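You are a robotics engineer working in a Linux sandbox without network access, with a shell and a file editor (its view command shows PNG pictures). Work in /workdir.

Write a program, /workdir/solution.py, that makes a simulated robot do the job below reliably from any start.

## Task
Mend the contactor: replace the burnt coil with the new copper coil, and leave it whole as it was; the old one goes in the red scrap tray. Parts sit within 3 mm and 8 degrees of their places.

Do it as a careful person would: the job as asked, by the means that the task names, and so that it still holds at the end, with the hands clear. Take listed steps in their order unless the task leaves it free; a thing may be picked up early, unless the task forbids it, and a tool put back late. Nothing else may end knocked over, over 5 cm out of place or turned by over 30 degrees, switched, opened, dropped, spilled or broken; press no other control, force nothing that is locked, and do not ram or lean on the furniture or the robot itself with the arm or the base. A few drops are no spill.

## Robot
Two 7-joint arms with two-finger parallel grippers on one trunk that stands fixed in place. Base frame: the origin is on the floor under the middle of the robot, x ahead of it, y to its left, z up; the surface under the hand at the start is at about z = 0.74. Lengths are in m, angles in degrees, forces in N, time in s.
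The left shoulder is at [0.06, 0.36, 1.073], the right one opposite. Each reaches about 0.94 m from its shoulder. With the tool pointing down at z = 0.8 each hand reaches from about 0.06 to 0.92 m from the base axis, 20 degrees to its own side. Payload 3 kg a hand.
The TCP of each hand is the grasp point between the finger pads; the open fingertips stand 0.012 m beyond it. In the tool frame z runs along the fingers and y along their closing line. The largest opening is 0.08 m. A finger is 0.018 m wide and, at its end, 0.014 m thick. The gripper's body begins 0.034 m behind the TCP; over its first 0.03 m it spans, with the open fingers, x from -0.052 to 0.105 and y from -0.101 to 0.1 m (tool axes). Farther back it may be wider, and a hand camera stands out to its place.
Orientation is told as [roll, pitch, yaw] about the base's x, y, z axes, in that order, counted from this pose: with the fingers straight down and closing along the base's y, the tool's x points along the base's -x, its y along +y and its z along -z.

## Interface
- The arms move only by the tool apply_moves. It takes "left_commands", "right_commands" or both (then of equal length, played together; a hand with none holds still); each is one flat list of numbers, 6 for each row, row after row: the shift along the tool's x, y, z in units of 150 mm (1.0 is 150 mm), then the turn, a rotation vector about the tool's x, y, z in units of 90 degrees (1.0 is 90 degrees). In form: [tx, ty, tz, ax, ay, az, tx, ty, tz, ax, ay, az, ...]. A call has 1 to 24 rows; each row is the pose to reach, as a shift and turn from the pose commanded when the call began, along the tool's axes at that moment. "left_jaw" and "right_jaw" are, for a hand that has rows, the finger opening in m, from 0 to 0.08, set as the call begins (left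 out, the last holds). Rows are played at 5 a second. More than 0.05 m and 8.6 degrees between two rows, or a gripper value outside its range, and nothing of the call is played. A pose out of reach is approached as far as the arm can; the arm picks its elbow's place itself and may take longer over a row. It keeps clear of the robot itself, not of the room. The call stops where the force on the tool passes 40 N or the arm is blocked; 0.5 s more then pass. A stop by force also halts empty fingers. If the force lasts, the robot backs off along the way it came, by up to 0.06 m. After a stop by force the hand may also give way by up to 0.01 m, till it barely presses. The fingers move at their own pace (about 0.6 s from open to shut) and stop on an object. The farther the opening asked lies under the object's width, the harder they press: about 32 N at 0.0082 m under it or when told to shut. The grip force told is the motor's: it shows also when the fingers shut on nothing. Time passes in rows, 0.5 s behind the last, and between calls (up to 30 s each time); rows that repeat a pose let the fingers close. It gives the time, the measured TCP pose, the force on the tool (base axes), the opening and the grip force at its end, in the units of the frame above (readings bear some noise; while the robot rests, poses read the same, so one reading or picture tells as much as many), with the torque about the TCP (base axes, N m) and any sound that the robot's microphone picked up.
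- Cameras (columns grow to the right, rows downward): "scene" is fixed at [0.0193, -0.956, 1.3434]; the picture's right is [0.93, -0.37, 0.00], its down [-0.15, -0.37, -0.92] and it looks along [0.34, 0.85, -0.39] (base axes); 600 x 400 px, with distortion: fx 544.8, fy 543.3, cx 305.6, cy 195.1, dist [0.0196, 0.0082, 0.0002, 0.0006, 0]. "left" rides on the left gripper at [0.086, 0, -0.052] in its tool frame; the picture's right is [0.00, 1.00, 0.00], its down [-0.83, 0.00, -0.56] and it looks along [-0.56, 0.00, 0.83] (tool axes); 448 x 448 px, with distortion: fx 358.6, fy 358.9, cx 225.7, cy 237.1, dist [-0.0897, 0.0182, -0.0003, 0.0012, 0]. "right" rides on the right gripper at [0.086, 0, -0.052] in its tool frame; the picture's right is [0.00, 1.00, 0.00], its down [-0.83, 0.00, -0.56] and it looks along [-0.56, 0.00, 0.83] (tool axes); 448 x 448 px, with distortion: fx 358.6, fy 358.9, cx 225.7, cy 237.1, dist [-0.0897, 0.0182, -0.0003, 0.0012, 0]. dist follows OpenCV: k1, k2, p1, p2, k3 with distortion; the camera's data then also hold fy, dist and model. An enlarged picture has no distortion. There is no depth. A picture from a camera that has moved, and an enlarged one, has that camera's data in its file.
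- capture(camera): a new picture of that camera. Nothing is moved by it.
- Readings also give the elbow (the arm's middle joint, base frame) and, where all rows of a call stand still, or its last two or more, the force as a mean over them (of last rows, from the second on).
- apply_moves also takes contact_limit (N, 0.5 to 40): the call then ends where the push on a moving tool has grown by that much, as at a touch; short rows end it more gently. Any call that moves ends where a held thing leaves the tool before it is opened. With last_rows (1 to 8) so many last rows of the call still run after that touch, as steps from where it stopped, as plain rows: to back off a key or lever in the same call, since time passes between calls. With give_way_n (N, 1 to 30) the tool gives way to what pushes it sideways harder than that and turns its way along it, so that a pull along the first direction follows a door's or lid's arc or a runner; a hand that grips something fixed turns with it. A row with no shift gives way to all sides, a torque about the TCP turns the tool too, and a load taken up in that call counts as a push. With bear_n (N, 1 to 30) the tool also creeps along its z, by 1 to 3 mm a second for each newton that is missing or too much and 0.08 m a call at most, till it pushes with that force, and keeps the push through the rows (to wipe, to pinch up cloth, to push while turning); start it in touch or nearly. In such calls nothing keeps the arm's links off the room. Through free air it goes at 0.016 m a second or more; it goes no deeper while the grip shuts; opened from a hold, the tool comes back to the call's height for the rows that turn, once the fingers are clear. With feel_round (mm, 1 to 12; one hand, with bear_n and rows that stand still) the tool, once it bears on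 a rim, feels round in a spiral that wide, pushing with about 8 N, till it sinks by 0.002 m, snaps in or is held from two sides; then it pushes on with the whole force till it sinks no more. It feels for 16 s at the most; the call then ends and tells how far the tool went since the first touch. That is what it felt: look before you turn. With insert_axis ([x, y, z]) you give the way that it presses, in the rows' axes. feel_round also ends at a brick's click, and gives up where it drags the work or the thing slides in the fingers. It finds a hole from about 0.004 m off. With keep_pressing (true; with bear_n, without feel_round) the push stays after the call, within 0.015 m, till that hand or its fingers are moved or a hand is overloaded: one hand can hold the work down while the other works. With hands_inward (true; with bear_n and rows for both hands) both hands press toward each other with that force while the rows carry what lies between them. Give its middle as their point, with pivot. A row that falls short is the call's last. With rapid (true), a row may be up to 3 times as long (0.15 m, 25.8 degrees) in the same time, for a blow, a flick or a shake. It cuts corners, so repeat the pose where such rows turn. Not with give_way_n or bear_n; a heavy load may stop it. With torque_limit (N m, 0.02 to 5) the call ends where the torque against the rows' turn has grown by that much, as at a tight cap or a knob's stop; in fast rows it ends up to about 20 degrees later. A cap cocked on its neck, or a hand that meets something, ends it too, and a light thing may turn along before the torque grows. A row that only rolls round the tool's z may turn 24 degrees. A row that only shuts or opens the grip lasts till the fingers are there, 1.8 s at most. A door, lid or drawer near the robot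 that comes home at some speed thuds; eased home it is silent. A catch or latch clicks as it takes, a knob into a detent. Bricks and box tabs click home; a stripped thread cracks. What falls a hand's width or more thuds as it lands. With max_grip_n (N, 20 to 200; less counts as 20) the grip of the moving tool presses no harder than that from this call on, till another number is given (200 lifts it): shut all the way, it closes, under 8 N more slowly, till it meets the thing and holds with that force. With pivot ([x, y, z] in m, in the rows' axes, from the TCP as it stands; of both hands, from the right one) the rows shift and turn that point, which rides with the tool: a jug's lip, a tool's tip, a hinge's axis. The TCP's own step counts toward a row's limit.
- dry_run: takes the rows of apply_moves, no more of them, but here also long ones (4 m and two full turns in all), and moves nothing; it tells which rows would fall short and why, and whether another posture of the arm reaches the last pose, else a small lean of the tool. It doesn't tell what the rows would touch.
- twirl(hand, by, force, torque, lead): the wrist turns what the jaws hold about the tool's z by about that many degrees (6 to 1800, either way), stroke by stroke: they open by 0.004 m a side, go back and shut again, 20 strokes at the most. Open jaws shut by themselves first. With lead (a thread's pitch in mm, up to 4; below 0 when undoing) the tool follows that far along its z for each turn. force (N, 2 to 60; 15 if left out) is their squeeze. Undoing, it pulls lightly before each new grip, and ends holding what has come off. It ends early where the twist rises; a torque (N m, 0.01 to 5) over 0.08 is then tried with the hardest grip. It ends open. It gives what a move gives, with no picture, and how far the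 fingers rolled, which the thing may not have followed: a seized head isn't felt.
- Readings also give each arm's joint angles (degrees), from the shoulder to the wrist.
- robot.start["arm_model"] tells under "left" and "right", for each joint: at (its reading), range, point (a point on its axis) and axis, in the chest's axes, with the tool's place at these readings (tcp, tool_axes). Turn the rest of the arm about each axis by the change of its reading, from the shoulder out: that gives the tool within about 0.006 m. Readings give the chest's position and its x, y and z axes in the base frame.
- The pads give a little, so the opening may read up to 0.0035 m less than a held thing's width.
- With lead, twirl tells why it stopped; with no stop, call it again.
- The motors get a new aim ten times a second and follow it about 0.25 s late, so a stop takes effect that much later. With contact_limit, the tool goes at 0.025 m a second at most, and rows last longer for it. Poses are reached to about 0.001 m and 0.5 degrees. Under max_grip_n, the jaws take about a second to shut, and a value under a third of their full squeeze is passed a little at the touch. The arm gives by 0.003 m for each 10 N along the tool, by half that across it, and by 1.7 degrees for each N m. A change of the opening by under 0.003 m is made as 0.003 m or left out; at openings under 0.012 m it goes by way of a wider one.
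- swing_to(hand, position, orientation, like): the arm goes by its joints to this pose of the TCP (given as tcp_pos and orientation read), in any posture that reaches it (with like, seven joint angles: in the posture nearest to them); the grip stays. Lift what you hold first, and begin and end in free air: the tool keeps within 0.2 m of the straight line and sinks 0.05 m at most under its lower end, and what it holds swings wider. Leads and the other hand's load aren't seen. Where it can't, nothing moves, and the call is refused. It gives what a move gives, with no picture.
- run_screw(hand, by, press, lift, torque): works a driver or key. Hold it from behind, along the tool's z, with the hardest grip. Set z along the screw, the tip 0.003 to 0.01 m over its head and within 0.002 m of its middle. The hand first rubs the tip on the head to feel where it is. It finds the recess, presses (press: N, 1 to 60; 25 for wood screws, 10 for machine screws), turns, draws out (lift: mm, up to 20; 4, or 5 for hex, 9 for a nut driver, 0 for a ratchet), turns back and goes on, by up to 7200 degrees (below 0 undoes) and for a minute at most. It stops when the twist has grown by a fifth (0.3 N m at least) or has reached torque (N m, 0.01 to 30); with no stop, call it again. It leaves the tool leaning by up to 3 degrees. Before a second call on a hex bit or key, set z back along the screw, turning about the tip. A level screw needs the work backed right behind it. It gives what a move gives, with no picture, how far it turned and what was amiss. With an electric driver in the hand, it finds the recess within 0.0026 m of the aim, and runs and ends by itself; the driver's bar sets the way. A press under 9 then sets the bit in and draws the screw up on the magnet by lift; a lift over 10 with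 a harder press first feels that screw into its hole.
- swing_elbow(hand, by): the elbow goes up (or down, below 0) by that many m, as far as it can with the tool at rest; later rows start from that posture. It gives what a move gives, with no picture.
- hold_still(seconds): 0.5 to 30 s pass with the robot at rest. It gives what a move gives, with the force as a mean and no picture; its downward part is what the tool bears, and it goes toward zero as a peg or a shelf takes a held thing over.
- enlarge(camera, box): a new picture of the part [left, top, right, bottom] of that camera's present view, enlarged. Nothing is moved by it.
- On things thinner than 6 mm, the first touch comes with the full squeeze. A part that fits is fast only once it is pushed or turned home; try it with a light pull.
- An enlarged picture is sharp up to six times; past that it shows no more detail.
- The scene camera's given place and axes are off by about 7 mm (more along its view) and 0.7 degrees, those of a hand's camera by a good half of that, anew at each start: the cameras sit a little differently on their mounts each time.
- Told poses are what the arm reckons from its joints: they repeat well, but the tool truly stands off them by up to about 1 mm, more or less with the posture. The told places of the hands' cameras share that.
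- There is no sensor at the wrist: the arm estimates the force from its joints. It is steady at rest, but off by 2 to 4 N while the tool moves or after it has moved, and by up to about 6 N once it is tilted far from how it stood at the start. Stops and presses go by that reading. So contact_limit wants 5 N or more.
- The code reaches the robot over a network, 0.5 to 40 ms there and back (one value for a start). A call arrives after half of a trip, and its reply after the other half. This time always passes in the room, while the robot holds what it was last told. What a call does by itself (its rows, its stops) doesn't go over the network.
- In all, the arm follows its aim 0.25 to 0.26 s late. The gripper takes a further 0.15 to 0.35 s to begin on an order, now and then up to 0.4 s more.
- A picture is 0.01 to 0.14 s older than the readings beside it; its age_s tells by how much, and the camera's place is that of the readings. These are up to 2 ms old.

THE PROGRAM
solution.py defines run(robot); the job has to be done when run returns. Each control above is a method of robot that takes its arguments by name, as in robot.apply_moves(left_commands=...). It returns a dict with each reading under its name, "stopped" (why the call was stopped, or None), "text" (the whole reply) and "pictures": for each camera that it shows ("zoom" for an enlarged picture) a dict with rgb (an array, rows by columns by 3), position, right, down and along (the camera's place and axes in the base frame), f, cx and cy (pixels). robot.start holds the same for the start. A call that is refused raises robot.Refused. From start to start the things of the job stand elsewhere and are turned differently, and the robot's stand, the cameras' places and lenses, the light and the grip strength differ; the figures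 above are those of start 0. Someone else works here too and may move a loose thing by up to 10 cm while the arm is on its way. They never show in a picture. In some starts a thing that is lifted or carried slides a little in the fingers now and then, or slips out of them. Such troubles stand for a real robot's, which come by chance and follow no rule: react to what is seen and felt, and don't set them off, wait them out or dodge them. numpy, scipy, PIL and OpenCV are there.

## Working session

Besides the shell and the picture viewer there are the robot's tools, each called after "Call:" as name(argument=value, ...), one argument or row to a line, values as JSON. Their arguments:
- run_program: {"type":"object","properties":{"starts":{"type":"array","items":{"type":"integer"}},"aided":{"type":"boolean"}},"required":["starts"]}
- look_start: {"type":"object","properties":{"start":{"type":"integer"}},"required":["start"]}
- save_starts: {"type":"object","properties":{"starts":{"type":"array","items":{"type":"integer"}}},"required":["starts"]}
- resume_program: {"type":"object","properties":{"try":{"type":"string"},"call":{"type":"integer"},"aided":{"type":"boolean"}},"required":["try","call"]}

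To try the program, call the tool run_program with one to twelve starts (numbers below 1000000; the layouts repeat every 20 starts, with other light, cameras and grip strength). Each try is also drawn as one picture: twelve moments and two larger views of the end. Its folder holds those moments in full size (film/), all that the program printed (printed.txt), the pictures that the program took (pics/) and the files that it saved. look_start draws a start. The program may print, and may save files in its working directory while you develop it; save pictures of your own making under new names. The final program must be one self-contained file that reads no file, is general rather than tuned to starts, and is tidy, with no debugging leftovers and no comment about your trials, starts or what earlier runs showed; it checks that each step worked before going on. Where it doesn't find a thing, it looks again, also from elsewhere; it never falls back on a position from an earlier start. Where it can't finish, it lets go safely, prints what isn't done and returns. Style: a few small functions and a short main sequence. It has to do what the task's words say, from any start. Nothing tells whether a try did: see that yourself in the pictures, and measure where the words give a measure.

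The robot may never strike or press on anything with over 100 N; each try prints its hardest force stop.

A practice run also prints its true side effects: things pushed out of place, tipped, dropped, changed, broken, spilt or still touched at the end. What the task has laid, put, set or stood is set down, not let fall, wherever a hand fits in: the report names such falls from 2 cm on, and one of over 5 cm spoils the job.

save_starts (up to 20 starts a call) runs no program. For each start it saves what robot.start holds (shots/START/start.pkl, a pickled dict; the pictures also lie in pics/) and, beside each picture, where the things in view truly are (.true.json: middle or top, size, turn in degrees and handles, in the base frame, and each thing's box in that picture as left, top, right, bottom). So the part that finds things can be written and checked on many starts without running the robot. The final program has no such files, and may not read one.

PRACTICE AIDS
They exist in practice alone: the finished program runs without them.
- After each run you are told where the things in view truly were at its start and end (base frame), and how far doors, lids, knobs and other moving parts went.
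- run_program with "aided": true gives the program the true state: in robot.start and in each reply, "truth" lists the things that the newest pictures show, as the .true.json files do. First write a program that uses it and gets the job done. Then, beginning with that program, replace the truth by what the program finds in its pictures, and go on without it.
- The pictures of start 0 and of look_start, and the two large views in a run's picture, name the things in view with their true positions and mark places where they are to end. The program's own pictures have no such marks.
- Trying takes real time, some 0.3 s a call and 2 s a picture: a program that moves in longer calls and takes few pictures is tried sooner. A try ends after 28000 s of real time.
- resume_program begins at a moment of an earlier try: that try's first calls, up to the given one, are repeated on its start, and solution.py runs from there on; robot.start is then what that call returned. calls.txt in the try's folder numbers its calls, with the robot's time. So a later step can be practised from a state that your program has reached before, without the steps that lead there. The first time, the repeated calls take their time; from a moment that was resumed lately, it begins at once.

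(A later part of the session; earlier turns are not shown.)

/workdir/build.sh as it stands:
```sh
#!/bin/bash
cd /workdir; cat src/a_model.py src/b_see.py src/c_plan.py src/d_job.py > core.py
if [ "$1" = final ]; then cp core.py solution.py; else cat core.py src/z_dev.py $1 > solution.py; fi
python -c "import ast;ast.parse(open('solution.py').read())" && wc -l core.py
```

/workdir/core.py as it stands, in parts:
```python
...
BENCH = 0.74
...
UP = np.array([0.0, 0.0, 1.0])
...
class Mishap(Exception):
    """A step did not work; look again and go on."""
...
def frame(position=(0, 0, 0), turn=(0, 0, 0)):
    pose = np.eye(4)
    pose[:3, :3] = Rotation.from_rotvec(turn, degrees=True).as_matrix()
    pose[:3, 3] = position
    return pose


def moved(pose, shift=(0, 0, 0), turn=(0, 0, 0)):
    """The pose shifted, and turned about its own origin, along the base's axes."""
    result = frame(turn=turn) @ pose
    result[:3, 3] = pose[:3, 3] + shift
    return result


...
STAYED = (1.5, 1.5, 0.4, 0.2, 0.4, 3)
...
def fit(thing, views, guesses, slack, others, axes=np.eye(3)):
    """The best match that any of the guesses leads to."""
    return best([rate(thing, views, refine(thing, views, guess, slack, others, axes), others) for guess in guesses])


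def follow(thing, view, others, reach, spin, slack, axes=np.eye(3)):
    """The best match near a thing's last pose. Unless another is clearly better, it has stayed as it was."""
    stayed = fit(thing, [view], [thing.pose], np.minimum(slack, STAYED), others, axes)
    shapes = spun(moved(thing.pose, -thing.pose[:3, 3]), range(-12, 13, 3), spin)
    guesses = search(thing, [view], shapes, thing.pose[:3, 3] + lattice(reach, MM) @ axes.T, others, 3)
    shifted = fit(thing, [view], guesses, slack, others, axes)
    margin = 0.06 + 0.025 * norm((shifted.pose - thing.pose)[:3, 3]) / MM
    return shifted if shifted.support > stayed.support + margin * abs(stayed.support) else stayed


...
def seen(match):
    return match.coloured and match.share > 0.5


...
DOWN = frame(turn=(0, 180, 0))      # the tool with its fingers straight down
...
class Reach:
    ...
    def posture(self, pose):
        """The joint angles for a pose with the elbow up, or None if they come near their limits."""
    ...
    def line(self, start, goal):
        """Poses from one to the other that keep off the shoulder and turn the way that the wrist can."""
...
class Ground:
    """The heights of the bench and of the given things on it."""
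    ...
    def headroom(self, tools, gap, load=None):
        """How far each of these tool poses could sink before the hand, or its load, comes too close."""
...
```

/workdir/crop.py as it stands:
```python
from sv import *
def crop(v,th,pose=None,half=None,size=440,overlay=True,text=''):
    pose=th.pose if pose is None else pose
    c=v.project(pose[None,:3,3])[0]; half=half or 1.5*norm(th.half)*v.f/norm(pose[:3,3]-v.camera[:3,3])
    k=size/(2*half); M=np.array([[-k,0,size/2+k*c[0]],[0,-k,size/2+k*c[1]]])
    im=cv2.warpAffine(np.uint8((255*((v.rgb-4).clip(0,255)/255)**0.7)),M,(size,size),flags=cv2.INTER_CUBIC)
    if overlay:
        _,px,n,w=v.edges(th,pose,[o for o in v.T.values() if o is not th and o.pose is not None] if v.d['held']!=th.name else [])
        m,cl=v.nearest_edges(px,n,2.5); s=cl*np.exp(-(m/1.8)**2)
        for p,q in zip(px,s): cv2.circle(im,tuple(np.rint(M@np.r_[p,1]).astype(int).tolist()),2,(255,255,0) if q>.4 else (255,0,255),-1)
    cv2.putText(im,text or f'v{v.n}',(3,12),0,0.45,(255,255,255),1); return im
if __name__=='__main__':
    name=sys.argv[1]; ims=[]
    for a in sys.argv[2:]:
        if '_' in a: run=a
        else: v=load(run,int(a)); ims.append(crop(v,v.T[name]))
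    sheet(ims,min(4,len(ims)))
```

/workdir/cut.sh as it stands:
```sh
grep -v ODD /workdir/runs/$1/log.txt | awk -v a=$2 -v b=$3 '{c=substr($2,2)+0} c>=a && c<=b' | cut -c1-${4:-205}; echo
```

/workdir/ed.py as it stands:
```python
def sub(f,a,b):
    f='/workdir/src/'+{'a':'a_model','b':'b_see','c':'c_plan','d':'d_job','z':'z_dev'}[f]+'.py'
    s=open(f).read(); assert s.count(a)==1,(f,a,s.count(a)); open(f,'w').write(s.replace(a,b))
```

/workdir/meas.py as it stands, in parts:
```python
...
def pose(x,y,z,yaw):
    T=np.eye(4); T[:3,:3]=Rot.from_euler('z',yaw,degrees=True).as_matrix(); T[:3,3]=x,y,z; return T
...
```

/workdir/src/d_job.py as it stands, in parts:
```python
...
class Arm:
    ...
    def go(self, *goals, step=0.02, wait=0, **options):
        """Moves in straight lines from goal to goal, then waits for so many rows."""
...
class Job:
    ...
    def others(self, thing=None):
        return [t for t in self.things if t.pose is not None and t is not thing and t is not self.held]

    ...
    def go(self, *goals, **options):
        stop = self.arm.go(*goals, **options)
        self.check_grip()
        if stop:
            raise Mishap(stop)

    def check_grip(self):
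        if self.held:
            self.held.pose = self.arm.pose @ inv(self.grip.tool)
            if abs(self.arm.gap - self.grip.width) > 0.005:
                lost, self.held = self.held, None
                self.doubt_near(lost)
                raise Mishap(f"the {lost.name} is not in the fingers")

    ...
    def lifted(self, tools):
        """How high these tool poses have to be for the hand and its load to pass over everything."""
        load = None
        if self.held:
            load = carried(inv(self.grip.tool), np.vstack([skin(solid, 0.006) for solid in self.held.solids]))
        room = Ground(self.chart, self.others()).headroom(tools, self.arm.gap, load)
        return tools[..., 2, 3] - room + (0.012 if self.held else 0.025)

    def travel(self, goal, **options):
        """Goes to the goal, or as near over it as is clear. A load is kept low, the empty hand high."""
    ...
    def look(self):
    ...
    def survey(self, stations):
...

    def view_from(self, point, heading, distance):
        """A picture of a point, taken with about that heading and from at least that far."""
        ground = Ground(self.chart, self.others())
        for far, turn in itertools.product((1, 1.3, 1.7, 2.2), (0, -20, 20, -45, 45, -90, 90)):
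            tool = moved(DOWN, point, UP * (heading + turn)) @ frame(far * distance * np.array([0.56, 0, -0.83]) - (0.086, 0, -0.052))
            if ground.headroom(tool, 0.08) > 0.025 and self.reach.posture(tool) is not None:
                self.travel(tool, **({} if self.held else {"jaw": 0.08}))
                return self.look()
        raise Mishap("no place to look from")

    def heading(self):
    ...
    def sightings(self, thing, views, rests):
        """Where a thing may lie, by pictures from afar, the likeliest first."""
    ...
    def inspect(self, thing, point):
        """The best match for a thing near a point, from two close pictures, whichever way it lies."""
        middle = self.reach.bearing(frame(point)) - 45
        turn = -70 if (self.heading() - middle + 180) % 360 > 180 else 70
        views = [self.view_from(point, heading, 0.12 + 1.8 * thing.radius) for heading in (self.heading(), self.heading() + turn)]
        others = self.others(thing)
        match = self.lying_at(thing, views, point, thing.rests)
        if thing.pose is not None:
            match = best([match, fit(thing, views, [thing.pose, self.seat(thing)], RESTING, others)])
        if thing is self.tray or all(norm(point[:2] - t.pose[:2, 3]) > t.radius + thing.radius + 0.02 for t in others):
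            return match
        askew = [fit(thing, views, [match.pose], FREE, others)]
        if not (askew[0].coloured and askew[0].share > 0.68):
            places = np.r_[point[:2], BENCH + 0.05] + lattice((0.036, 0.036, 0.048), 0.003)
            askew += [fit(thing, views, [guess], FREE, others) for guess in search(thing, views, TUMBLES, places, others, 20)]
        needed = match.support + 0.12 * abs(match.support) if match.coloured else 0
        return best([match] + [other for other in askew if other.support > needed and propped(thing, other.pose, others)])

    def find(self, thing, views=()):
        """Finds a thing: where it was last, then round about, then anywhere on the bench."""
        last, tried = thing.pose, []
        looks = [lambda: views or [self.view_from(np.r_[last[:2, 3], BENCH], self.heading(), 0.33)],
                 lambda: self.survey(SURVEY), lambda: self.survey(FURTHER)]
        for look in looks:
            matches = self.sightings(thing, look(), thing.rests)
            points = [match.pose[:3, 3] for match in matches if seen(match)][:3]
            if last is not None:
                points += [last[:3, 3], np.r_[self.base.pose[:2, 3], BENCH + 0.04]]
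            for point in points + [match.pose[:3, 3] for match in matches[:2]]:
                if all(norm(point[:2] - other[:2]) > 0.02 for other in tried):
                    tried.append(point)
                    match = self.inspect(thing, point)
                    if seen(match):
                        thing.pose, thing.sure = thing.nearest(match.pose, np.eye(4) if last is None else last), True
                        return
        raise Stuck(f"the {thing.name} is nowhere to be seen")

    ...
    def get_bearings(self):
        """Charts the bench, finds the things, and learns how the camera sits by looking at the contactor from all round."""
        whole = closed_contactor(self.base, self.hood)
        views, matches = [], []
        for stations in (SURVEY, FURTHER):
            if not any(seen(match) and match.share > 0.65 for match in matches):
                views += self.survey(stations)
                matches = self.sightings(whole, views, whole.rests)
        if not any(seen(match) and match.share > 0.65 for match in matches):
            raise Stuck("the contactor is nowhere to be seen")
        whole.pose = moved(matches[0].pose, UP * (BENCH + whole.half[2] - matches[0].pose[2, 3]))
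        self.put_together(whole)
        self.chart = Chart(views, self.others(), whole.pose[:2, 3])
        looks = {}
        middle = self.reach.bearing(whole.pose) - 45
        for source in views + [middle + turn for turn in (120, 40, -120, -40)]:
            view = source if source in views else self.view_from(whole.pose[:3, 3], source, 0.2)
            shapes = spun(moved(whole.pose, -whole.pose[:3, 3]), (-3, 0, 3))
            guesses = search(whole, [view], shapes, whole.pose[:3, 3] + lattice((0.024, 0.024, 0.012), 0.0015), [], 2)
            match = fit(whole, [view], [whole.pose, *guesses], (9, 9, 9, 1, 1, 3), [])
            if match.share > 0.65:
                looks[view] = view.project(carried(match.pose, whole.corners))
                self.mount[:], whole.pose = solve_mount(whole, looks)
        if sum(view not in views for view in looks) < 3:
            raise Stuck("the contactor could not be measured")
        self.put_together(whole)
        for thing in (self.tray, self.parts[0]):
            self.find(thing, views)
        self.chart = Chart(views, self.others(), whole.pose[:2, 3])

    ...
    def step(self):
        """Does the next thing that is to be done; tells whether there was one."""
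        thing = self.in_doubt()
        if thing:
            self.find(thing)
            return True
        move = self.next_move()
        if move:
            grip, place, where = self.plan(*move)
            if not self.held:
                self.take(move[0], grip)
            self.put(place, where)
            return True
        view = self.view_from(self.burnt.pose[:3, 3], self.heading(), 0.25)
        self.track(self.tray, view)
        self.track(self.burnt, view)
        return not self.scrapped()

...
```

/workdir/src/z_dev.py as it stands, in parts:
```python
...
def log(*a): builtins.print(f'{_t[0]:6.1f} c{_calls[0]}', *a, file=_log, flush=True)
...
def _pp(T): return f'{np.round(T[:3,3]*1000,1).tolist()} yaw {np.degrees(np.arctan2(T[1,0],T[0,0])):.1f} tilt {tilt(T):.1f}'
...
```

```bash
cd /workdir && ./cut.sh 019_start19 60 135 | grep -v follow; grep -A7 "lower short [3-9]\|lower short 1[0-9]" runs/019_*/log.txt | grep "lower short" | cut -c10-150; python crop.py core 019_start15 19 20 23 25
```

```text
 117.7 c67   lower short 0.2 xy [ 0.2 -0.2] [449.7, 10.0, 754.2] yaw 90.1 tilt 0.1 | err [-0.3, -0.0, 0.2] true yaw -90.0 tilt 0
 122.8 c71 FIND core
 133.9 c76 PRINT Trying again: no place to look from.
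 134.9 c77 FIND core
 145.6 c83   inspect v28 [0.539 0.13  0.796] 1 59 0.65 [538.9, 130.2, 795.9] yaw 90.2 tilt 0.0 | err [-1.1, 0.2, -0.1] true yaw -90.0 tilt 0
 145.6 c83   found core [538.9, 130.2, 795.9] yaw 90.2 tilt 0.0 | err [-1.1, 0.2, -0.1] true yaw -90.0 tilt 0
 145.6 c83 PLAN core bench -> bench cost 0.0 [554.4, -19.8, 757.0] yaw 120.2 tilt 0.0 cpu 29
 171.6 c94   lower short -0.0 xy [-0.1 -0.2] [554.3, -20.0, 757.0] yaw 120.0 tilt 0.2 | err [-0.7, -1.0, -0.0] true yaw -60.0 tilt 1
 176.6 c98 FIND spring
 189.1 c105   inspect v35 [0.539 0.13  0.794] 1 29 0.72 [539.0, 130.4, 794.0] yaw 90.1 tilt 0.0 | err [0.0, 0.4, -0.0] true yaw -90.0 tilt 0
 189.1 c105   found spring [539.0, 130.4, 794.0] yaw 90.1 tilt 0.0 | err [0.0, 0.4, -0.0] true yaw -90.0 tilt 0
 189.1 c105 PLAN spring bench -> bench cost 0.0 [599.4, 295.2, 747.0] yaw 150.1 tilt 0.0 cpu 31
 207.5 c116   lower short 0.2 xy [-0.4 -0.4] [599.1, 294.8, 747.2] yaw 150.0 tilt 0.1 | err [0.1, -0.2, 0.2] true yaw -30.0 tilt 0
 212.3 c120 FIND burnt coil
 225.4 c127   inspect v42 [0.549 0.131 0.761] 1 80 0.68 [538.7, 130.0, 772.8] yaw 90.1 tilt 0.0 | err [-0.3, -0.0, -0.2] true yaw -90.0 tilt 0
 225.4 c127   found burnt coil [538.7, 130.0, 772.8] yaw 90.1 tilt 0.0 | err [-0.3, -0.0, -0.2] true yaw -90.0 tilt 0
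 225.4 c127 PLAN burnt coil tray -> tray cost 0.0 [469.0, -158.3, 758.1] yaw 90.1 tilt 0.1 cpu 47

start12/log.txt: 290.7 c180   lower short 3.2 xy [-0.1 -0. ] [490.2, 80.5, 795.2] yaw 90.2 tilt 0.0 | err [0.2, -0.5, 0.2] true yaw -90.0 til
start12/log.txt- 293.9 c184   lower short 1.0 xy [ 0.2 -0.6] [490.5, 79.9, 793.0] yaw 90.2 tilt 0.1 | err [0.5, -0.1, 0.0] true yaw -90.0 til
start16/log.txt: 266.9 c163   lower short 4.3 xy [ 0.1 -0.6] [490.6, 180.0, 825.3] yaw 90.2 tilt 0.1 | err [-0.4, 1.0, 0.3] true yaw -90.0 ti
start16/log.txt- 270.1 c167   lower short -0.1 xy [-0.   0.1] [490.4, 180.8, 820.9] yaw 90.3 tilt 0.2 | err [0.4, -0.2, -0.1] true yaw -90.0 
start17/log.txt: 186.0 c116   lower short 13.7 xy [-0.3  0.4] [440.5, 130.4, 786.7] yaw -89.9 tilt 0.3 | err [0.5, -0.6, 0.7] true yaw 90.0 t
start17/log.txt- 189.6 c120   lower short 0.2 xy [ 0.2 -0.2] [440.9, 129.7, 773.2] yaw -89.9 tilt 0.2 | err [0.9, -0.3, 0.2] true yaw 90.0 ti
start18/log.txt: 183.8 c115   lower short 13.1 xy [ 0.1 -0.3] [440.8, 129.2, 786.1] yaw 89.9 tilt 0.2 | err [0.8, -0.8, 0.1] true yaw 90.0 ti
start18/log.txt- 187.4 c119   lower short 0.2 xy [0.  0.8] [440.8, 130.3, 773.2] yaw 90.0 tilt 0.0 | err [-0.2, 0.3, 0.2] true yaw 90.0 tilt 
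start19/log.txt: 325.7 c186   lower short 5.5 xy [ 0.3 -0.3] [539.9, 129.6, 801.5] yaw 90.3 tilt 0.2 | err [-1.1, -0.4, -0.5] true yaw -89.0 
start19/log.txt- 329.3 c190   lower short -0.2 xy [ 0.2 -0.1] [539.9, 129.9, 795.8] yaw 90.0 tilt 0.3 | err [-1.1, -1.1, -0.2] true yaw -90.0
```

View /workdir/pics/m.png

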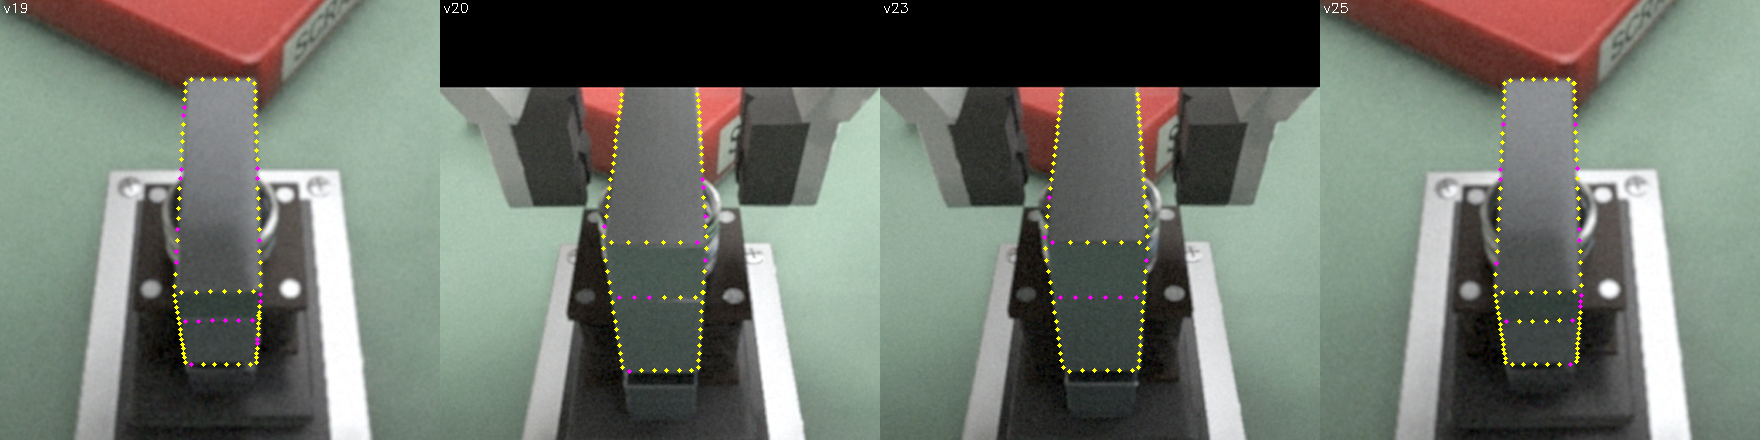

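```bash
cd /workdir && python - <<'E'
from ed import sub
sub('b','''    return shifted if shifted.support > stayed.support + margin * abs(stayed.support) else stayed''','''    better = shifted.support > stayed.support + margin * abs(stayed.support) and shifted.share > stayed.share
    return shifted if better else stayed''')
sub('d','''    def view_from(self, point, heading, distance):
        """A picture of a point, taken with about that heading and from at least that far."""
        ground = Ground(self.chart, self.others())
        for far, turn in itertools.product((1, 1.3, 1.7, 2.2), (0, -20, 20, -45, 45, -90, 90)):
            tool = moved(DOWN, point, UP * (heading + turn)) @ frame(far * distance * np.array([0.56, 0, -0.83]) - (0.086, 0, -0.052))
            if ground.headroom(tool, 0.08) > 0.025 and self.reach.posture(tool) is not None:
                self.travel(tool, **({} if self.held else {"jaw": 0.08}))
                return self.look()
        raise Mishap("no place to look from")
''','''    def look_at(self, point, headings, distance):
        """Pictures of a point, taken with about these headings and from at least that far, as far as the arm can."""
        ground, views = Ground(self.chart, self.others()), []
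        for heading in headings:
            for far, turn in itertools.product((1, 1.3, 1.7, 2.2), (0, -20, 20, -45, 45, -90, 90)):
                back = far * distance * np.array([0.56, 0, -0.83]) - (0.086, 0, -0.052)
                tool = moved(DOWN, point, UP * (heading + turn)) @ frame(back)
                if ground.headroom(tool, 0.08) > 0.025 and self.reach.posture(tool) is not None:
                    self.travel(tool, jaw=None if self.held else 0.08)
                    views.append(self.look())
                    break
        return views or self.survey([(0.42, point[1], 0)])
''')
sub('d','''        views = [self.view_from(point, heading, 0.12 + 1.8 * thing.radius) for heading in (self.heading(), self.heading() + turn)]
''','''        views = self.look_at(point, (self.heading(), self.heading() + turn), 0.12 + 1.8 * thing.radius)
''')
sub('d','''[self.view_from(np.r_[last[:2, 3], BENCH], self.heading(), 0.33)],''','''self.look_at(np.r_[last[:2, 3], BENCH], [self.heading()], 0.33),''')
sub('d','''            matches = self.sightings(thing, look(), thing.rests)
            points = [match.pose[:3, 3] for match in matches if seen(match)][:3]
''','''            wide = look()
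            matches = self.sightings(thing, wide, thing.rests)
            stayed = [] if last is None else [fit(thing, wide, [last], STAYED, self.others(thing))]
            points = [match.pose[:3, 3] for match in stayed + matches if seen(match)][:3]
''')
sub('d','''self.view_from(whole.pose[:3, 3], source, 0.2)''','''self.look_at(whole.pose[:3, 3], [source], 0.2)[0]''')
sub('d','''self.view_from(self.burnt.pose[:3, 3], self.heading(), 0.25)''','''self.look_at(self.burnt.pose[:3, 3], [self.heading()], 0.25)[0]''')
E
cat > x_drop.py <<'E'

# ---- practice only: drop one part on purpose
_CPU, _CALLS = 400, 480
_put = Job.put; _puts = [0]; _rng = []
def put(self, place, where):
    if not _rng:
        _rng.append(np.random.default_rng(zlib.crc32(self.robot.start['pictures']['left']['rgb'].tobytes()) + SEED))
        _rng.append(_rng[0].choice(WHICH))
    rng, k = _rng; _puts[0] += 1
    if _puts[0] - 1 == k:
        path = self.reach.line(self.arm.aim, place @ self.grip.tool)
        mid = path[int(rng.uniform(*SPAN) * (len(path) - 1))].copy(); mid[2, 3] = 0.75
        self.travel(mid)
        a = rng.uniform(0, 2 * np.pi); t = rng.uniform(*TILT)
        for _ in range(20):
            goal = moved(self.arm.aim, turn=t * np.array([np.cos(a), np.sin(a), 0]))
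            goal[2, 3] = max(self.lifted(goal) + 0.005, self.arm.aim[2, 3])
            if self.reach.posture(goal) is not None: break
            a += 1
        self.go(moved(self.arm.aim, UP * (goal[2, 3] - self.arm.aim[2, 3] + 0.02)), moved(goal, 0.02 * UP), goal, wait=1)
        log('PRINT DROP', self.held.name, _pp(self.held.pose))
        self.arm.go(jaw=0.08, wait=6)
        self.check_grip()
    return _put(self, place, where)
Job.put = put
SEED, WHICH, SPAN, TILT = 0, range(10), (0.3, 0.7), (30, 50)
E
./build.sh x_drop.py; ./cut.sh 019_start12 70 100 | grep -v "follow.*coil"
```

```text
1143 core.py
 123.3 c72   follow v22 core  1 23 0.6 d [ 0.4  0.3 -0. ] [416.2, 186.2, 757.0] yaw 90.8 tilt 0.0 | err [0.2, 0.2, -0.0] true yaw -90.0 tilt 0
 123.3 c72 PLAN spring bench -> bench cost 0.0 [370.3, 50.5, 747.0] yaw 60.1 tilt 0.0 cpu 13
 127.0 c75   follow v23 spring  1 15 0.72 d [ 0.2  0.4 -0. ] [490.5, 81.0, 794.0] yaw 90.1 tilt 0.0 | err [0.5, 1.0, -0.0] true yaw -90.0 tilt 0
 130.4 c78   follow v24 spring  1 15 0.68 d [-0.3 -0.2  0. ] [490.2, 80.8, 794.0] yaw 90.1 tilt 0.0 | err [0.2, 0.8, 0.0] true yaw -90.0 tilt 0
 137.2 c81      txt ['stopped in row 12 (left hand): the held thing left the tool; the commanded pose is now the measured one'] [0.3696, 0.0507, 0.7663] 0.0057
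 137.2 c81 PRINT Trying again: the spring is not in the fingers.
 138.6 c82 FIND spring
 151.0 c89   inspect v27 [0.375 0.06  0.746] 1 36 0.65 [374.1, 60.0, 747.0] yaw 54.0 tilt 0.0 | err [0.1, -0.0, 0.0] true yaw -121.0 tilt 0
 151.0 c89   found spring [374.1, 60.0, 747.0] yaw 54.0 tilt 0.0 | err [0.1, -0.0, 0.0] true yaw -121.0 tilt 0
 151.0 c89 PLAN burnt coil tray -> tray cost 0.0 [459.7, -65.9, 757.6] yaw 90.1 tilt 0.1 cpu 15
 167.5 c99   follow v30 scrap tray  1 44 0.65 d [ 0.7 -0.   0.1] [460.5, -65.9, 754.3] yaw -76.1 tilt 0.1 | err [1.5, 0.1, -0.7] true yaw -76.0 tilt 0
```

Call:
run_program(
  starts=[40,41,42,43,44,45,46,47,48,49],
  aided=true,
)

```text
start 40: the program ran to its end; ended at 745 s after 387 calls; force stops 0; side effects: none; picture: runs/020_start40/film.png
truly, at the start (base frame, m): copper coil middle [0.396, 0.015, 0.754], turned 74.0 degrees; blue contact carrier middle [0.44, 0.13, 0.821], turned -90.0 degrees; contactor hood middle [0.44, 0.13, 0.792], turned -90.0 degrees; red scrap tray top [0.371, -0.121, 0.744], turned -83.0 degrees; red scrap tray middle [0.371, -0.121, 0.755], turned -83.0 degrees; leaflet middle [0.682, 0.102, 0.873], turned -75.0 degrees
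truly, at the end (base frame, m): copper coil middle [0.429, 0.0, 0.754], turned -47.0 degrees; return spring middle [0.305, 0.026, 0.747], turned -90.0 degrees; moving core middle [0.529, -0.11, 0.757], turned -60.0 degrees; blue contact carrier middle [0.515, -0.005, 0.754], turned -90.0 degrees; contactor hood middle [0.47, 0.34, 0.78], turned -60.0 degrees; burnt coil middle [0.372, -0.122, 0.758], turned -90.0 degrees; red scrap tray top [0.371, -0.121, 0.744], turned -83.0 degrees; red scrap tray middle [0.371, -0.121, 0.755], turned -83.0 degrees; leaflet middle [0.682, 0.102, 0.873], turned -75.0 degrees
Trying again: the new coil is not in the fingers.
Trying again: the new coil is not where it was.
Trying again: the new coil is not where it was.
Trying again: the new coil is not where it was.
Trying again: the new coil is not where it was.
Trying again: the new coil is not where it was.
Trying again: the new coil is not where it was.
Trying again: the new coil is not where it was.
Trying again: the new coil is not where it was.
Trying again: the new coil is not where it was.
Trying again: the new coil is not where it was.
Trying again: the new coil is not where it was.
Trying again: the new coil is not where it was.
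Trying again: the new coil is not where it was.
Trying again: the new coil is not where it was.
Trying again: the new coil is not where it was.
Trying again: the new coil is not where it was.
Trying again: the new coil is not where it was.
Trying again: the new coil is not where it was.
Trying again: the new coil is not where it was.
Trying again: the new coil is not where it was.
Trying again: the new coil is not where it was.
Trying again: the new coil is not where it was.
Trying again: the new coil is not where it was.
Trying again: the new coil is not where it was.
Trying again: the new coil is not where it was.
Trying again: the new coil is not where it was.
Trying again: the new coil is not where it was.
Not finished: too many tries.

start 41: the program ran to its end; ended at 205 s after 115 calls; force stops 0; side effects: none; picture: runs/020_start41/film.png
truly, at the start (base frame, m): copper coil middle [0.419, 0.128, 0.754], turned -17.0 degrees; contactor hood middle [0.49, 0.08, 0.792], turned -90.0 degrees; red scrap tray top [0.461, -0.132, 0.744], turned -71.0 degrees; leaflet middle [0.758, 0.086, 0.873], turned -71.0 degrees; red scrap tray middle [0.461, -0.132, 0.755], turned -71.0 degrees
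truly, at the end (base frame, m): copper coil middle [0.419, 0.128, 0.754], turned -17.0 degrees; return spring middle [0.37, -0.234, 0.747], turned -90.0 degrees; moving core middle [0.37, 0.005, 0.757], turned -90.0 degrees; blue contact carrier middle [0.595, -0.024, 0.754], turned -90.0 degrees; contactor hood middle [0.49, 0.291, 0.78], turned -90.0 degrees; burnt coil middle [0.408, 0.026, 0.754], turned -104.0 degrees; red scrap tray top [0.461, -0.132, 0.744], turned -71.0 degrees; red scrap tray middle [0.461, -0.132, 0.755], turned -71.0 degrees; leaflet middle [0.758, 0.086, 0.873], turned -71.0 degrees
Trying again: the burnt coil is not in the fingers.
Not finished: there is no way to take the burnt coil to the tray.

start 42: the program ran to its end; ended at 368 s after 230 calls; force stops 0; side effects: none; picture: runs/020_start42/film.png
truly, at the start (base frame, m): copper coil middle [0.521, 0.175, 0.754], turned -84.0 degrees; contactor hood middle [0.49, 0.08, 0.792], turned -90.0 degrees; red scrap tray top [0.551, -0.21, 0.744], turned -78.0 degrees; red scrap tray middle [0.551, -0.21, 0.755], turned -78.0 degrees; leaflet middle [0.792, -0.001, 0.873], turned -76.0 degrees
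truly, at the end (base frame, m): copper coil middle [0.49, 0.081, 0.773], turned -90.0 degrees; contactor hood middle [0.49, 0.08, 0.792], turned -90.0 degrees; burnt coil middle [0.553, -0.21, 0.758], turned -90.0 degrees; red scrap tray top [0.551, -0.21, 0.744], turned -78.0 degrees; red scrap tray middle [0.551, -0.21, 0.755], turned -78.0 degrees; leaflet middle [0.792, -0.001, 0.873], turned -76.0 degrees
Trying again: the new coil is not where it was.
Trying again: the new coil is not in the fingers.
The contactor is mended and the burnt coil is in the scrap tray.

start 43: the program ran to its end; ended at 369 s after 222 calls; force stops 0; side effects: none; picture: runs/020_start43/film.png
truly, at the start (base frame, m): copper coil middle [0.58, 0.188, 0.754], turned -12.0 degrees; blue contact carrier middle [0.49, 0.13, 0.821], turned -90.0 degrees; contactor hood middle [0.49, 0.13, 0.792], turned -90.0 degrees; red scrap tray top [0.457, -0.115, 0.744], turned -64.0 degrees; red scrap tray middle [0.457, -0.115, 0.755], turned -64.0 degrees; leaflet middle [0.732, 0.205, 0.873], turned -85.0 degrees
truly, at the end (base frame, m): copper coil middle [0.49, 0.13, 0.773], turned -90.0 degrees; blue contact carrier middle [0.49, 0.13, 0.821], turned -90.0 degrees; contactor hood middle [0.49, 0.13, 0.792], turned -90.0 degrees; burnt coil middle [0.456, -0.115, 0.758], turned -90.0 degrees; red scrap tray top [0.457, -0.115, 0.744], turned -64.0 degrees; red scrap tray middle [0.457, -0.115, 0.755], turned -64.0 degrees; leaflet middle [0.732, 0.205, 0.873], turned -85.0 degrees
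Trying again: the core is not in the fingers.
The contactor is mended and the burnt coil is in the scrap tray.

start 44: the program ran to its end; ended at 316 s after 196 calls; force stops 0; side effects: none; picture: runs/020_start44/film.png
truly, at the start (base frame, m): copper coil middle [0.392, 0.095, 0.754], turned -67.0 degrees; contactor hood middle [0.49, 0.13, 0.792], turned -90.0 degrees; red scrap tray top [0.486, -0.135, 0.744], turned -106.0 degrees; red scrap tray middle [0.486, -0.135, 0.755], turned -106.0 degrees; leaflet middle [0.758, 0.049, 0.873], turned -88.0 degrees
truly, at the end (base frame, m): contactor hood middle [0.49, 0.13, 0.792], turned -90.0 degrees; burnt coil middle [0.485, -0.135, 0.758], turned -89.0 degrees; red scrap tray top [0.486, -0.135, 0.744], turned -106.0 degrees; red scrap tray middle [0.486, -0.135, 0.755], turned -106.0 degrees; leaflet middle [0.758, 0.049, 0.873], turned -88.0 degrees
Trying again: the carrier is not in the fingers.
The contactor is mended and the burnt coil is in the scrap tray.

start 45: the program ran to its end; ended at 119 s after 68 calls; force stops 0; side effects: none; picture: runs/020_start45/film.png
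truly, at the start (base frame, m): copper coil middle [0.481, 0.052, 0.754], turned -30.0 degrees; blue contact carrier middle [0.573, 0.12, 0.821], turned -45.0 degrees; contactor hood middle [0.573, 0.12, 0.792], turned -45.0 degrees; red scrap tray top [0.656, -0.113, 0.744], turned -32.0 degrees; leaflet middle [0.856, 0.273, 0.873], turned -27.0 degrees; red scrap tray middle [0.656, -0.113, 0.755], turned -32.0 degrees
truly, at the end (base frame, m): copper coil middle [0.481, 0.052, 0.754], turned -30.0 degrees; return spring middle [0.573, 0.12, 0.794], turned -45.0 degrees; moving core middle [0.527, 0.262, 0.748], turned -116.0 degrees; blue contact carrier middle [0.423, 0.136, 0.754], turned -45.0 degrees; contactor hood middle [0.483, 0.306, 0.78], turned -70.0 degrees; burnt coil middle [0.573, 0.12, 0.773], turned -45.0 degrees; red scrap tray top [0.656, -0.113, 0.744], turned -32.0 degrees; leaflet middle [0.856, 0.273, 0.873], turned -27.0 degrees
Trying again: the core is not in the fingers.
Not finished: 0.0801 is not a number from 0 to 0.08.

start 46: the program ran to its end; ended at 329 s after 211 calls; force stops 0; side effects: none; picture: runs/020_start46/film.png
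truly, at the start (base frame, m): copper coil middle [0.548, -0.139, 0.754], turned -49.0 degrees; blue contact carrier middle [0.49, 0.03, 0.821], turned -90.0 degrees; contactor hood middle [0.49, 0.03, 0.792], turned -90.0 degrees; red scrap tray top [0.422, -0.151, 0.744], turned -87.0 degrees; leaflet middle [0.785, -0.039, 0.873], turned -93.0 degrees; red scrap tray middle [0.422, -0.151, 0.755], turned -87.0 degrees
truly, at the end (base frame, m): blue contact carrier middle [0.491, 0.031, 0.821], turned -90.0 degrees; contactor hood middle [0.49, 0.03, 0.792], turned -90.0 degrees; burnt coil middle [0.424, -0.151, 0.758], turned -90.0 degrees; red scrap tray top [0.423, -0.151, 0.744], turned -87.0 degrees; red scrap tray middle [0.423, -0.151, 0.755], turned -87.0 degrees; leaflet middle [0.785, -0.039, 0.873], turned -93.0 degrees
Trying again: the hood is not in the fingers.
The contactor is mended and the burnt coil is in the scrap tray.

start 47: the program ran to its end; ended at 308 s after 195 calls; force stops 0; side effects: none; picture: runs/020_start47/film.png
truly, at the start (base frame, m): copper coil middle [0.601, 0.072, 0.754], turned 96.0 degrees; blue contact carrier middle [0.49, 0.08, 0.821], turned -90.0 degrees; contactor hood middle [0.49, 0.08, 0.792], turned -90.0 degrees; red scrap tray top [0.395, -0.087, 0.744], turned -87.0 degrees; leaflet middle [0.79, -0.049, 0.873], turned -105.0 degrees; red scrap tray middle [0.395, -0.087, 0.755], turned -87.0 degrees
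truly, at the end (base frame, m): copper coil middle [0.49, 0.08, 0.773], turned 90.0 degrees; blue contact carrier middle [0.49, 0.081, 0.821], turned -90.0 degrees; contactor hood middle [0.49, 0.08, 0.792], turned -90.0 degrees; burnt coil middle [0.396, -0.088, 0.758], turned -90.0 degrees; red scrap tray top [0.395, -0.087, 0.744], turned -87.0 degrees; red scrap tray middle [0.395, -0.087, 0.755], turned -87.0 degrees; leaflet middle [0.79, -0.049, 0.873], turned -105.0 degrees
Trying again: the hood is not in the fingers.
The contactor is mended and the burnt coil is in the scrap tray.

start 48: the program ran to its end; ended at 321 s after 205 calls; force stops 0; side effects: none; picture: runs/020_start48/film.png
truly, at the start (base frame, m): copper coil middle [0.631, 0.038, 0.754], turned -80.0 degrees; blue contact carrier middle [0.54, 0.08, 0.821], turned -90.0 degrees; contactor hood middle [0.54, 0.08, 0.792], turned -90.0 degrees; red scrap tray top [0.458, -0.071, 0.744], turned -135.0 degrees; red scrap tray middle [0.458, -0.071, 0.755], turned -135.0 degrees; leaflet middle [0.84, 0.06, 0.873], turned -106.0 degrees
truly, at the end (base frame, m): copper coil middle [0.54, 0.08, 0.773], turned -90.0 degrees; blue contact carrier middle [0.54, 0.08, 0.821], turned -90.0 degrees; contactor hood middle [0.54, 0.08, 0.792], turned -90.0 degrees; burnt coil middle [0.459, -0.07, 0.758], turned -90.0 degrees; red scrap tray top [0.458, -0.071, 0.744], turned -135.0 degrees; red scrap tray middle [0.458, -0.071, 0.755], turned -135.0 degrees; leaflet middle [0.84, 0.06, 0.873], turned -106.0 degrees
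Trying again: the hood is not in the fingers.
The contactor is mended and the burnt coil is in the scrap tray.

start 49: the program ran to its end; ended at 396 s after 241 calls; force stops 0; side effects: none; picture: runs/020_start49/film.png
truly, at the start (base frame, m): copper coil middle [0.462, 0.043, 0.754], turned -71.0 degrees; blue contact carrier middle [0.573, 0.12, 0.821], turned -45.0 degrees; contactor hood middle [0.573, 0.12, 0.792], turned -45.0 degrees; red scrap tray top [0.747, -0.053, 0.744], turned -54.0 degrees; leaflet middle [0.763, 0.372, 0.873], turned -61.0 degrees; red scrap tray middle [0.747, -0.053, 0.755], turned -54.0 degrees
truly, at the end (base frame, m): copper coil middle [0.572, 0.121, 0.773], turned -45.0 degrees; blue contact carrier middle [0.572, 0.121, 0.821], turned -45.0 degrees; contactor hood middle [0.573, 0.12, 0.792], turned -45.0 degrees; burnt coil middle [0.742, -0.045, 0.758], turned -46.0 degrees; red scrap tray top [0.747, -0.053, 0.744], turned -54.0 degrees; red scrap tray middle [0.747, -0.053, 0.755], turned -54.0 degrees; leaflet middle [0.763, 0.372, 0.873], turned -61.0 degrees
Trying again: the hood is not in the fingers.
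Trying again: something is in the way of the fingers at the hood.
The contactor is mended and the burnt coil is in the scrap tray.
```

```bash
cd /workdir; ls; wc -l src/*; cat build.sh x_drop.py; cat src/a_model.py
```

```text
aided1.py
build.sh
cal.pkl
core.py
crop.py
cut.sh
ed.py
exp8.py
hand.py
lib0.py
lib1.py
meas.py
mont.py
off.py
pics
pk.py
pk2.py
rep.sh
runs
shots
show_truth.py
solution.py
src
start0
sv.py
t_chart.py
t_rel.py
t_spr.py
t_spr2.py
t_spr3.py
tv.py
tv2.py
tv3.py
tv4.py
ver.py
x_drop.py
  202 src/a_model.py
  259 src/b_see.py
  192 src/c_plan.py
  490 src/d_job.py
   69 src/z_dev.py
 1212 total
#!/bin/bash
cd /workdir; cat src/a_model.py src/b_see.py src/c_plan.py src/d_job.py > core.py
if [ "$1" = final ]; then cp core.py solution.py; else cat core.py src/z_dev.py $1 > solution.py; fi
python -c "import ast;ast.parse(open('solution.py').read())" && wc -l core.py

# ---- practice only: drop one part on purpose
_CPU, _CALLS = 400, 480
_put = Job.put; _puts = [0]; _rng = []
def put(self, place, where):
    if not _rng:
        _rng.append(np.random.default_rng(zlib.crc32(self.robot.start['pictures']['left']['rgb'].tobytes()) + SEED))
        _rng.append(_rng[0].choice(WHICH))
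    rng, k = _rng; _puts[0] += 1
    if _puts[0] - 1 == k:
        path = self.reach.line(self.arm.aim, place @ self.grip.tool)
        mid = path[int(rng.uniform(*SPAN) * (len(path) - 1))].copy(); mid[2, 3] = 0.75
        self.travel(mid)
        a = rng.uniform(0, 2 * np.pi); t = rng.uniform(*TILT)
        for _ in range(20):
            goal = moved(self.arm.aim, turn=t * np.array([np.cos(a), np.sin(a), 0]))
            goal[2, 3] = max(self.lifted(goal) + 0.005, self.arm.aim[2, 3])
            if self.reach.posture(goal) is not None: break
            a += 1
        self.go(moved(self.arm.aim, UP * (goal[2, 3] - self.arm.aim[2, 3] + 0.02)), moved(goal, 0.02 * UP), goal, wait=1)
        log('PRINT DROP', self.held.name, _pp(self.held.pose))
        self.arm.go(jaw=0.08, wait=6)
        self.check_grip()
    return _put(self, place, where)
Job.put = put
SEED, WHICH, SPAN, TILT = 0, range(10), (0.3, 0.7), (30, 50)
"""Mend the contactor: take it apart, scrap the burnt coil, fit the new one and close it again.

The left arm does the work. Things are found by fitting the edges of small box models to the
hand camera's pictures, and every move is checked against a height map of the bench.
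Poses are 4 x 4 matrices in the base frame; lengths are in m and angles in degrees.
"""
import collections
import functools
import itertools

import cv2
import numpy as np
from scipy import ndimage
from scipy.optimize import least_squares
from scipy.spatial.transform import Rotation

BENCH = 0.74
MM = 0.001
UP = np.array([0.0, 0.0, 1.0])
inv = np.linalg.inv
norm = np.linalg.norm


class Mishap(Exception):
    """A step did not work; look again and go on."""


class Stuck(Exception):
    """The job cannot be finished."""


# ---------------------------------------------------------------- geometry

def frame(position=(0, 0, 0), turn=(0, 0, 0)):
    pose = np.eye(4)
    pose[:3, :3] = Rotation.from_rotvec(turn, degrees=True).as_matrix()
    pose[:3, 3] = position
    return pose


def moved(pose, shift=(0, 0, 0), turn=(0, 0, 0)):
    """The pose shifted, and turned about its own origin, along the base's axes."""
    result = frame(turn=turn) @ pose
    result[:3, 3] = pose[:3, 3] + shift
    return result


def carried(pose, points):
    """Points given in a pose's axes (or in those of a stack of poses), in the base frame."""
    return points @ pose[..., :3, :3].swapaxes(-1, -2) + pose[..., None, :3, 3]


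def turn_between(a, b):
    return Rotation.from_matrix(b[..., :3, :3] @ a[..., :3, :3].swapaxes(-1, -2)).as_rotvec(degrees=True)


def tilt(pose):
    """How far a pose's z axis is from pointing up."""
    return np.degrees(np.arccos(pose[..., 2, 2].clip(-1, 1)))


def differ(a, b, shift, turn):
    return norm(a[:3, 3] - b[:3, 3]) > shift or norm(turn_between(a, b)) > turn


def grid(*axes):
    return np.stack(np.meshgrid(*axes, indexing="ij"), -1).reshape(-1, len(axes))


def lattice(reach, step):
    """Points about the origin, out to the given reach along x, y and z."""
    return grid(*[np.arange(-round(r / step), round(r / step) + 1) * step for r in reach])


def spun(pose, angles, axis=UP):
    return [moved(pose, turn=axis * angle) for angle in angles]


def box(half_x, half_y, foot, top, x=0, y=0):
    """A box as its low and high corner, from sizes in mm."""
    return MM * np.array([[x - half_x, y - half_y, foot], [x + half_x, y + half_y, top]])


def corners(solid):
    return grid(*solid.T)


def skin(solid, step):
    """Points spread over the faces of a box."""
    points = grid(*[np.linspace(a, b, int((b - a) / step) + 2) for a, b in solid.T])
    return points[((points == solid[0]) | (points == solid[1])).any(1)]


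def box_edges(solid):
    return [(a, b) for a, b in itertools.combinations(np.unique(corners(solid), axis=0), 2) if (a != b).sum() == 1]


def circle_edges(radius, z, x=0, y=0):
    angles = np.linspace(0, 2 * np.pi, int(2.5 * radius) + 4)
    points = MM * np.c_[x + radius * np.cos(angles), y + radius * np.sin(angles), np.full_like(angles, z)]
    return list(zip(points, points[1:]))


def hidden(points, eye, solids, pose):
    """Which points the boxes at that pose hide from the eye."""
    start = carried(inv(pose), points)[:, None]
    ray = carried(inv(pose), eye[None]) - start + 1e-12
    a, b = (solids[:, 0] + 1e-4 - start) / ray, (solids[:, 1] - 1e-4 - start) / ray
    return (np.minimum(a, b).max(2).clip(0) < np.maximum(a, b).min(2).clip(None, 1)).any(1)


# ---------------------------------------------------------------- the things

GREEN, BLUE, RED, COPPER, GREY = range(5)


class Thing:
    """A rigid thing, drawn from its foot up with x along its length; its pose is that of its middle.

    solids: boxes that it fills. edges: lines that show on it. colours: the least share of it
    that shows in each of its colours. seat: height of its foot over the bench when fitted. grip: height of the TCP over its foot.
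    rests: its own directions that can point down when it lies still.
    """

    def __init__(self, name, colours, solids, edges, seat=0, grip=0, squeeze=40, rests=(), wire=0):
        solids = np.array(solids)
        self.half = (solids[:, 1].max(0) - solids[:, 0].min(0)) / 2
        middle = self.half * UP
        self.name, self.colours, self.squeeze, self.wire = name, colours, squeeze, wire * MM
        self.solids = solids - middle
        self.corners = np.vstack([corners(solid) for solid in self.solids])
        self.seat, self.grip = seat * MM + middle[2], grip * MM - middle[2]
        points, tangents = [], []
        for a, b in edges:
            count = max(1, round(norm(b - a) / 0.0025))
            points += [a + (b - a) * (i + 0.5) / count - middle for i in range(count)]
            tangents += [(b - a) / norm(b - a)] * count
        self.points, self.tangents = np.array(points), np.array(tangents)
        self.rests = [self.resting(down) for down in ((0, 0, -1), *rests)]
        self.radius = norm(self.half[:2])
        self.pose, self.sure = None, False

    def nearest(self, pose, last):
        """Of the poses in which it looks the same, the one that is most upright and least turned from the last."""
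        if self.wire and pose[2, 2] < 0:
            pose = pose @ frame(turn=(180, 0, 0))
        return min([pose, pose @ frame(turn=UP * 180)], key=lambda same: norm(turn_between(same, last)))

    def resting(self, down):
        """Its pose over the origin when it lies with that direction down."""
        rest = frame(turn=Rotation.align_vectors([-UP], [down])[0].as_rotvec(degrees=True))
        return moved(rest, -UP * carried(rest, self.corners)[:, 2].min())


def outlines(*boxes):
    return [edge for solid in boxes for edge in box_edges(solid)]


def make_things():
    """The fixed base, the tray, the burnt coil, and the parts in the order in which they are fitted."""
    sides = (-1, 1)
    on_sides = [(0, 1, 0), (1, 0, 0)]
    plate = [box(57.4, 39.4, 0, 3), box(38.7, 27.7, 3, 12), box(34, 23, 12, 19), box(6, 8, 19, 34)]
    plate += [box(4, 8, 19, 34, x=24 * s) for s in sides]
    tray = [box(54, 64, 0, 4)] + [box(1, 64, 4, 29, x=53 * s) for s in sides]
    tray += [box(54, 1, 4, 29, y=63 * s) for s in sides]
    flanges = [box(17.9, 19.9, 0, 3), box(17.9, 19.9, 25, 28)]
    coil_edges = outlines(*flanges, box(6.5, 8.5, 0, 0), box(6.5, 8.5, 28, 28))
    coil_edges += [edge for a in sides for b in sides for edge in circle_edges(2, 28, 14 * a, 16 * b)]
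    coil = dict(solids=flanges + [box(16, 18, 3, 25)], edges=coil_edges, seat=19, grip=21, rests=on_sides + [UP])
    spring = [box(13, 4, 0, 14), box(4, 13, 0, 14), box(9.2, 9.2, 0, 14)]
    spring_edges = circle_edges(11.8, 12.9) + circle_edges(11.8, 1.1)
    core = [box(28, 8, 22, 34), box(6, 8, 0, 22)] + [box(4, 8, 0, 22, x=24 * s) for s in sides]
    carrier = [box(31.7, 14.9, 0, 16), box(5, 4, 16, 28)]
    carrier_marks = [box(3, 14, 17.2, 17.2, x=x) for x in (-24, -13, 13, 24)] + [box(28.5, 8.5, 0, 0)]
    hood = [box(37.7, 26.7, 0, 80)]
    hood_marks = [box(35, 6, 80.4, 80.4, y=19 * s) for s in sides] + [box(7.5, 6.5, 80, 80)]
    return (
        Thing("base", {GREY: 0.5}, plate, outlines(*plate)),
        Thing("scrap tray", {RED: 0.3}, tray, outlines(box(54.3, 64.3, 1, 1), box(54, 64, 29, 29))),
        Thing("burnt coil", {GREY: 0.3}, **coil),
        [Thing("new coil", {COPPER: 0.02, GREY: 0.1}, **coil),
         Thing("spring", {GREY: 0.15}, spring, spring_edges, 47, 14, 20, on_sides[:1], wire=1),
         Thing("core", {GREY: 0.15}, core, outlines(*core), 39, 37, 40, on_sides + [UP]),
         Thing("carrier", {BLUE: 0.25, COPPER: 0}, carrier, outlines(*carrier, *carrier_marks), 67, 14, 25,
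               on_sides + [(0, 0.68, 0.73), (0.41, 0, 0.91)]),
         Thing("hood", {GREY: 0.6}, hood, outlines(*hood, *hood_marks), 12, 63, 40, on_sides + [UP])])


def closed_contactor(base, hood):
    """The base and the hood as one thing."""
    solids = [*(base.solids[:2] + base.half * UP), *(hood.solids + hood.seat * UP)]
    marks = [box(35, 6, 92.4, 92.4, y=19 * s) for s in (-1, 1)] + [box(7.5, 6.5, 92, 92)]
    return Thing("contactor", {GREY: 0.6, BLUE: 0.002}, solids, outlines(*solids, *marks))


def fingers(gap):
    """The two fingers as boxes in the tool's axes."""
    half = gap / 2 / MM
    return np.array([solid for s in (-1, 1) for solid in (box(9, 7, -7, 12, y=s * (half + 7)),
                                                          box(11, 13, -36, -7, y=s * (half + 14)))])
```

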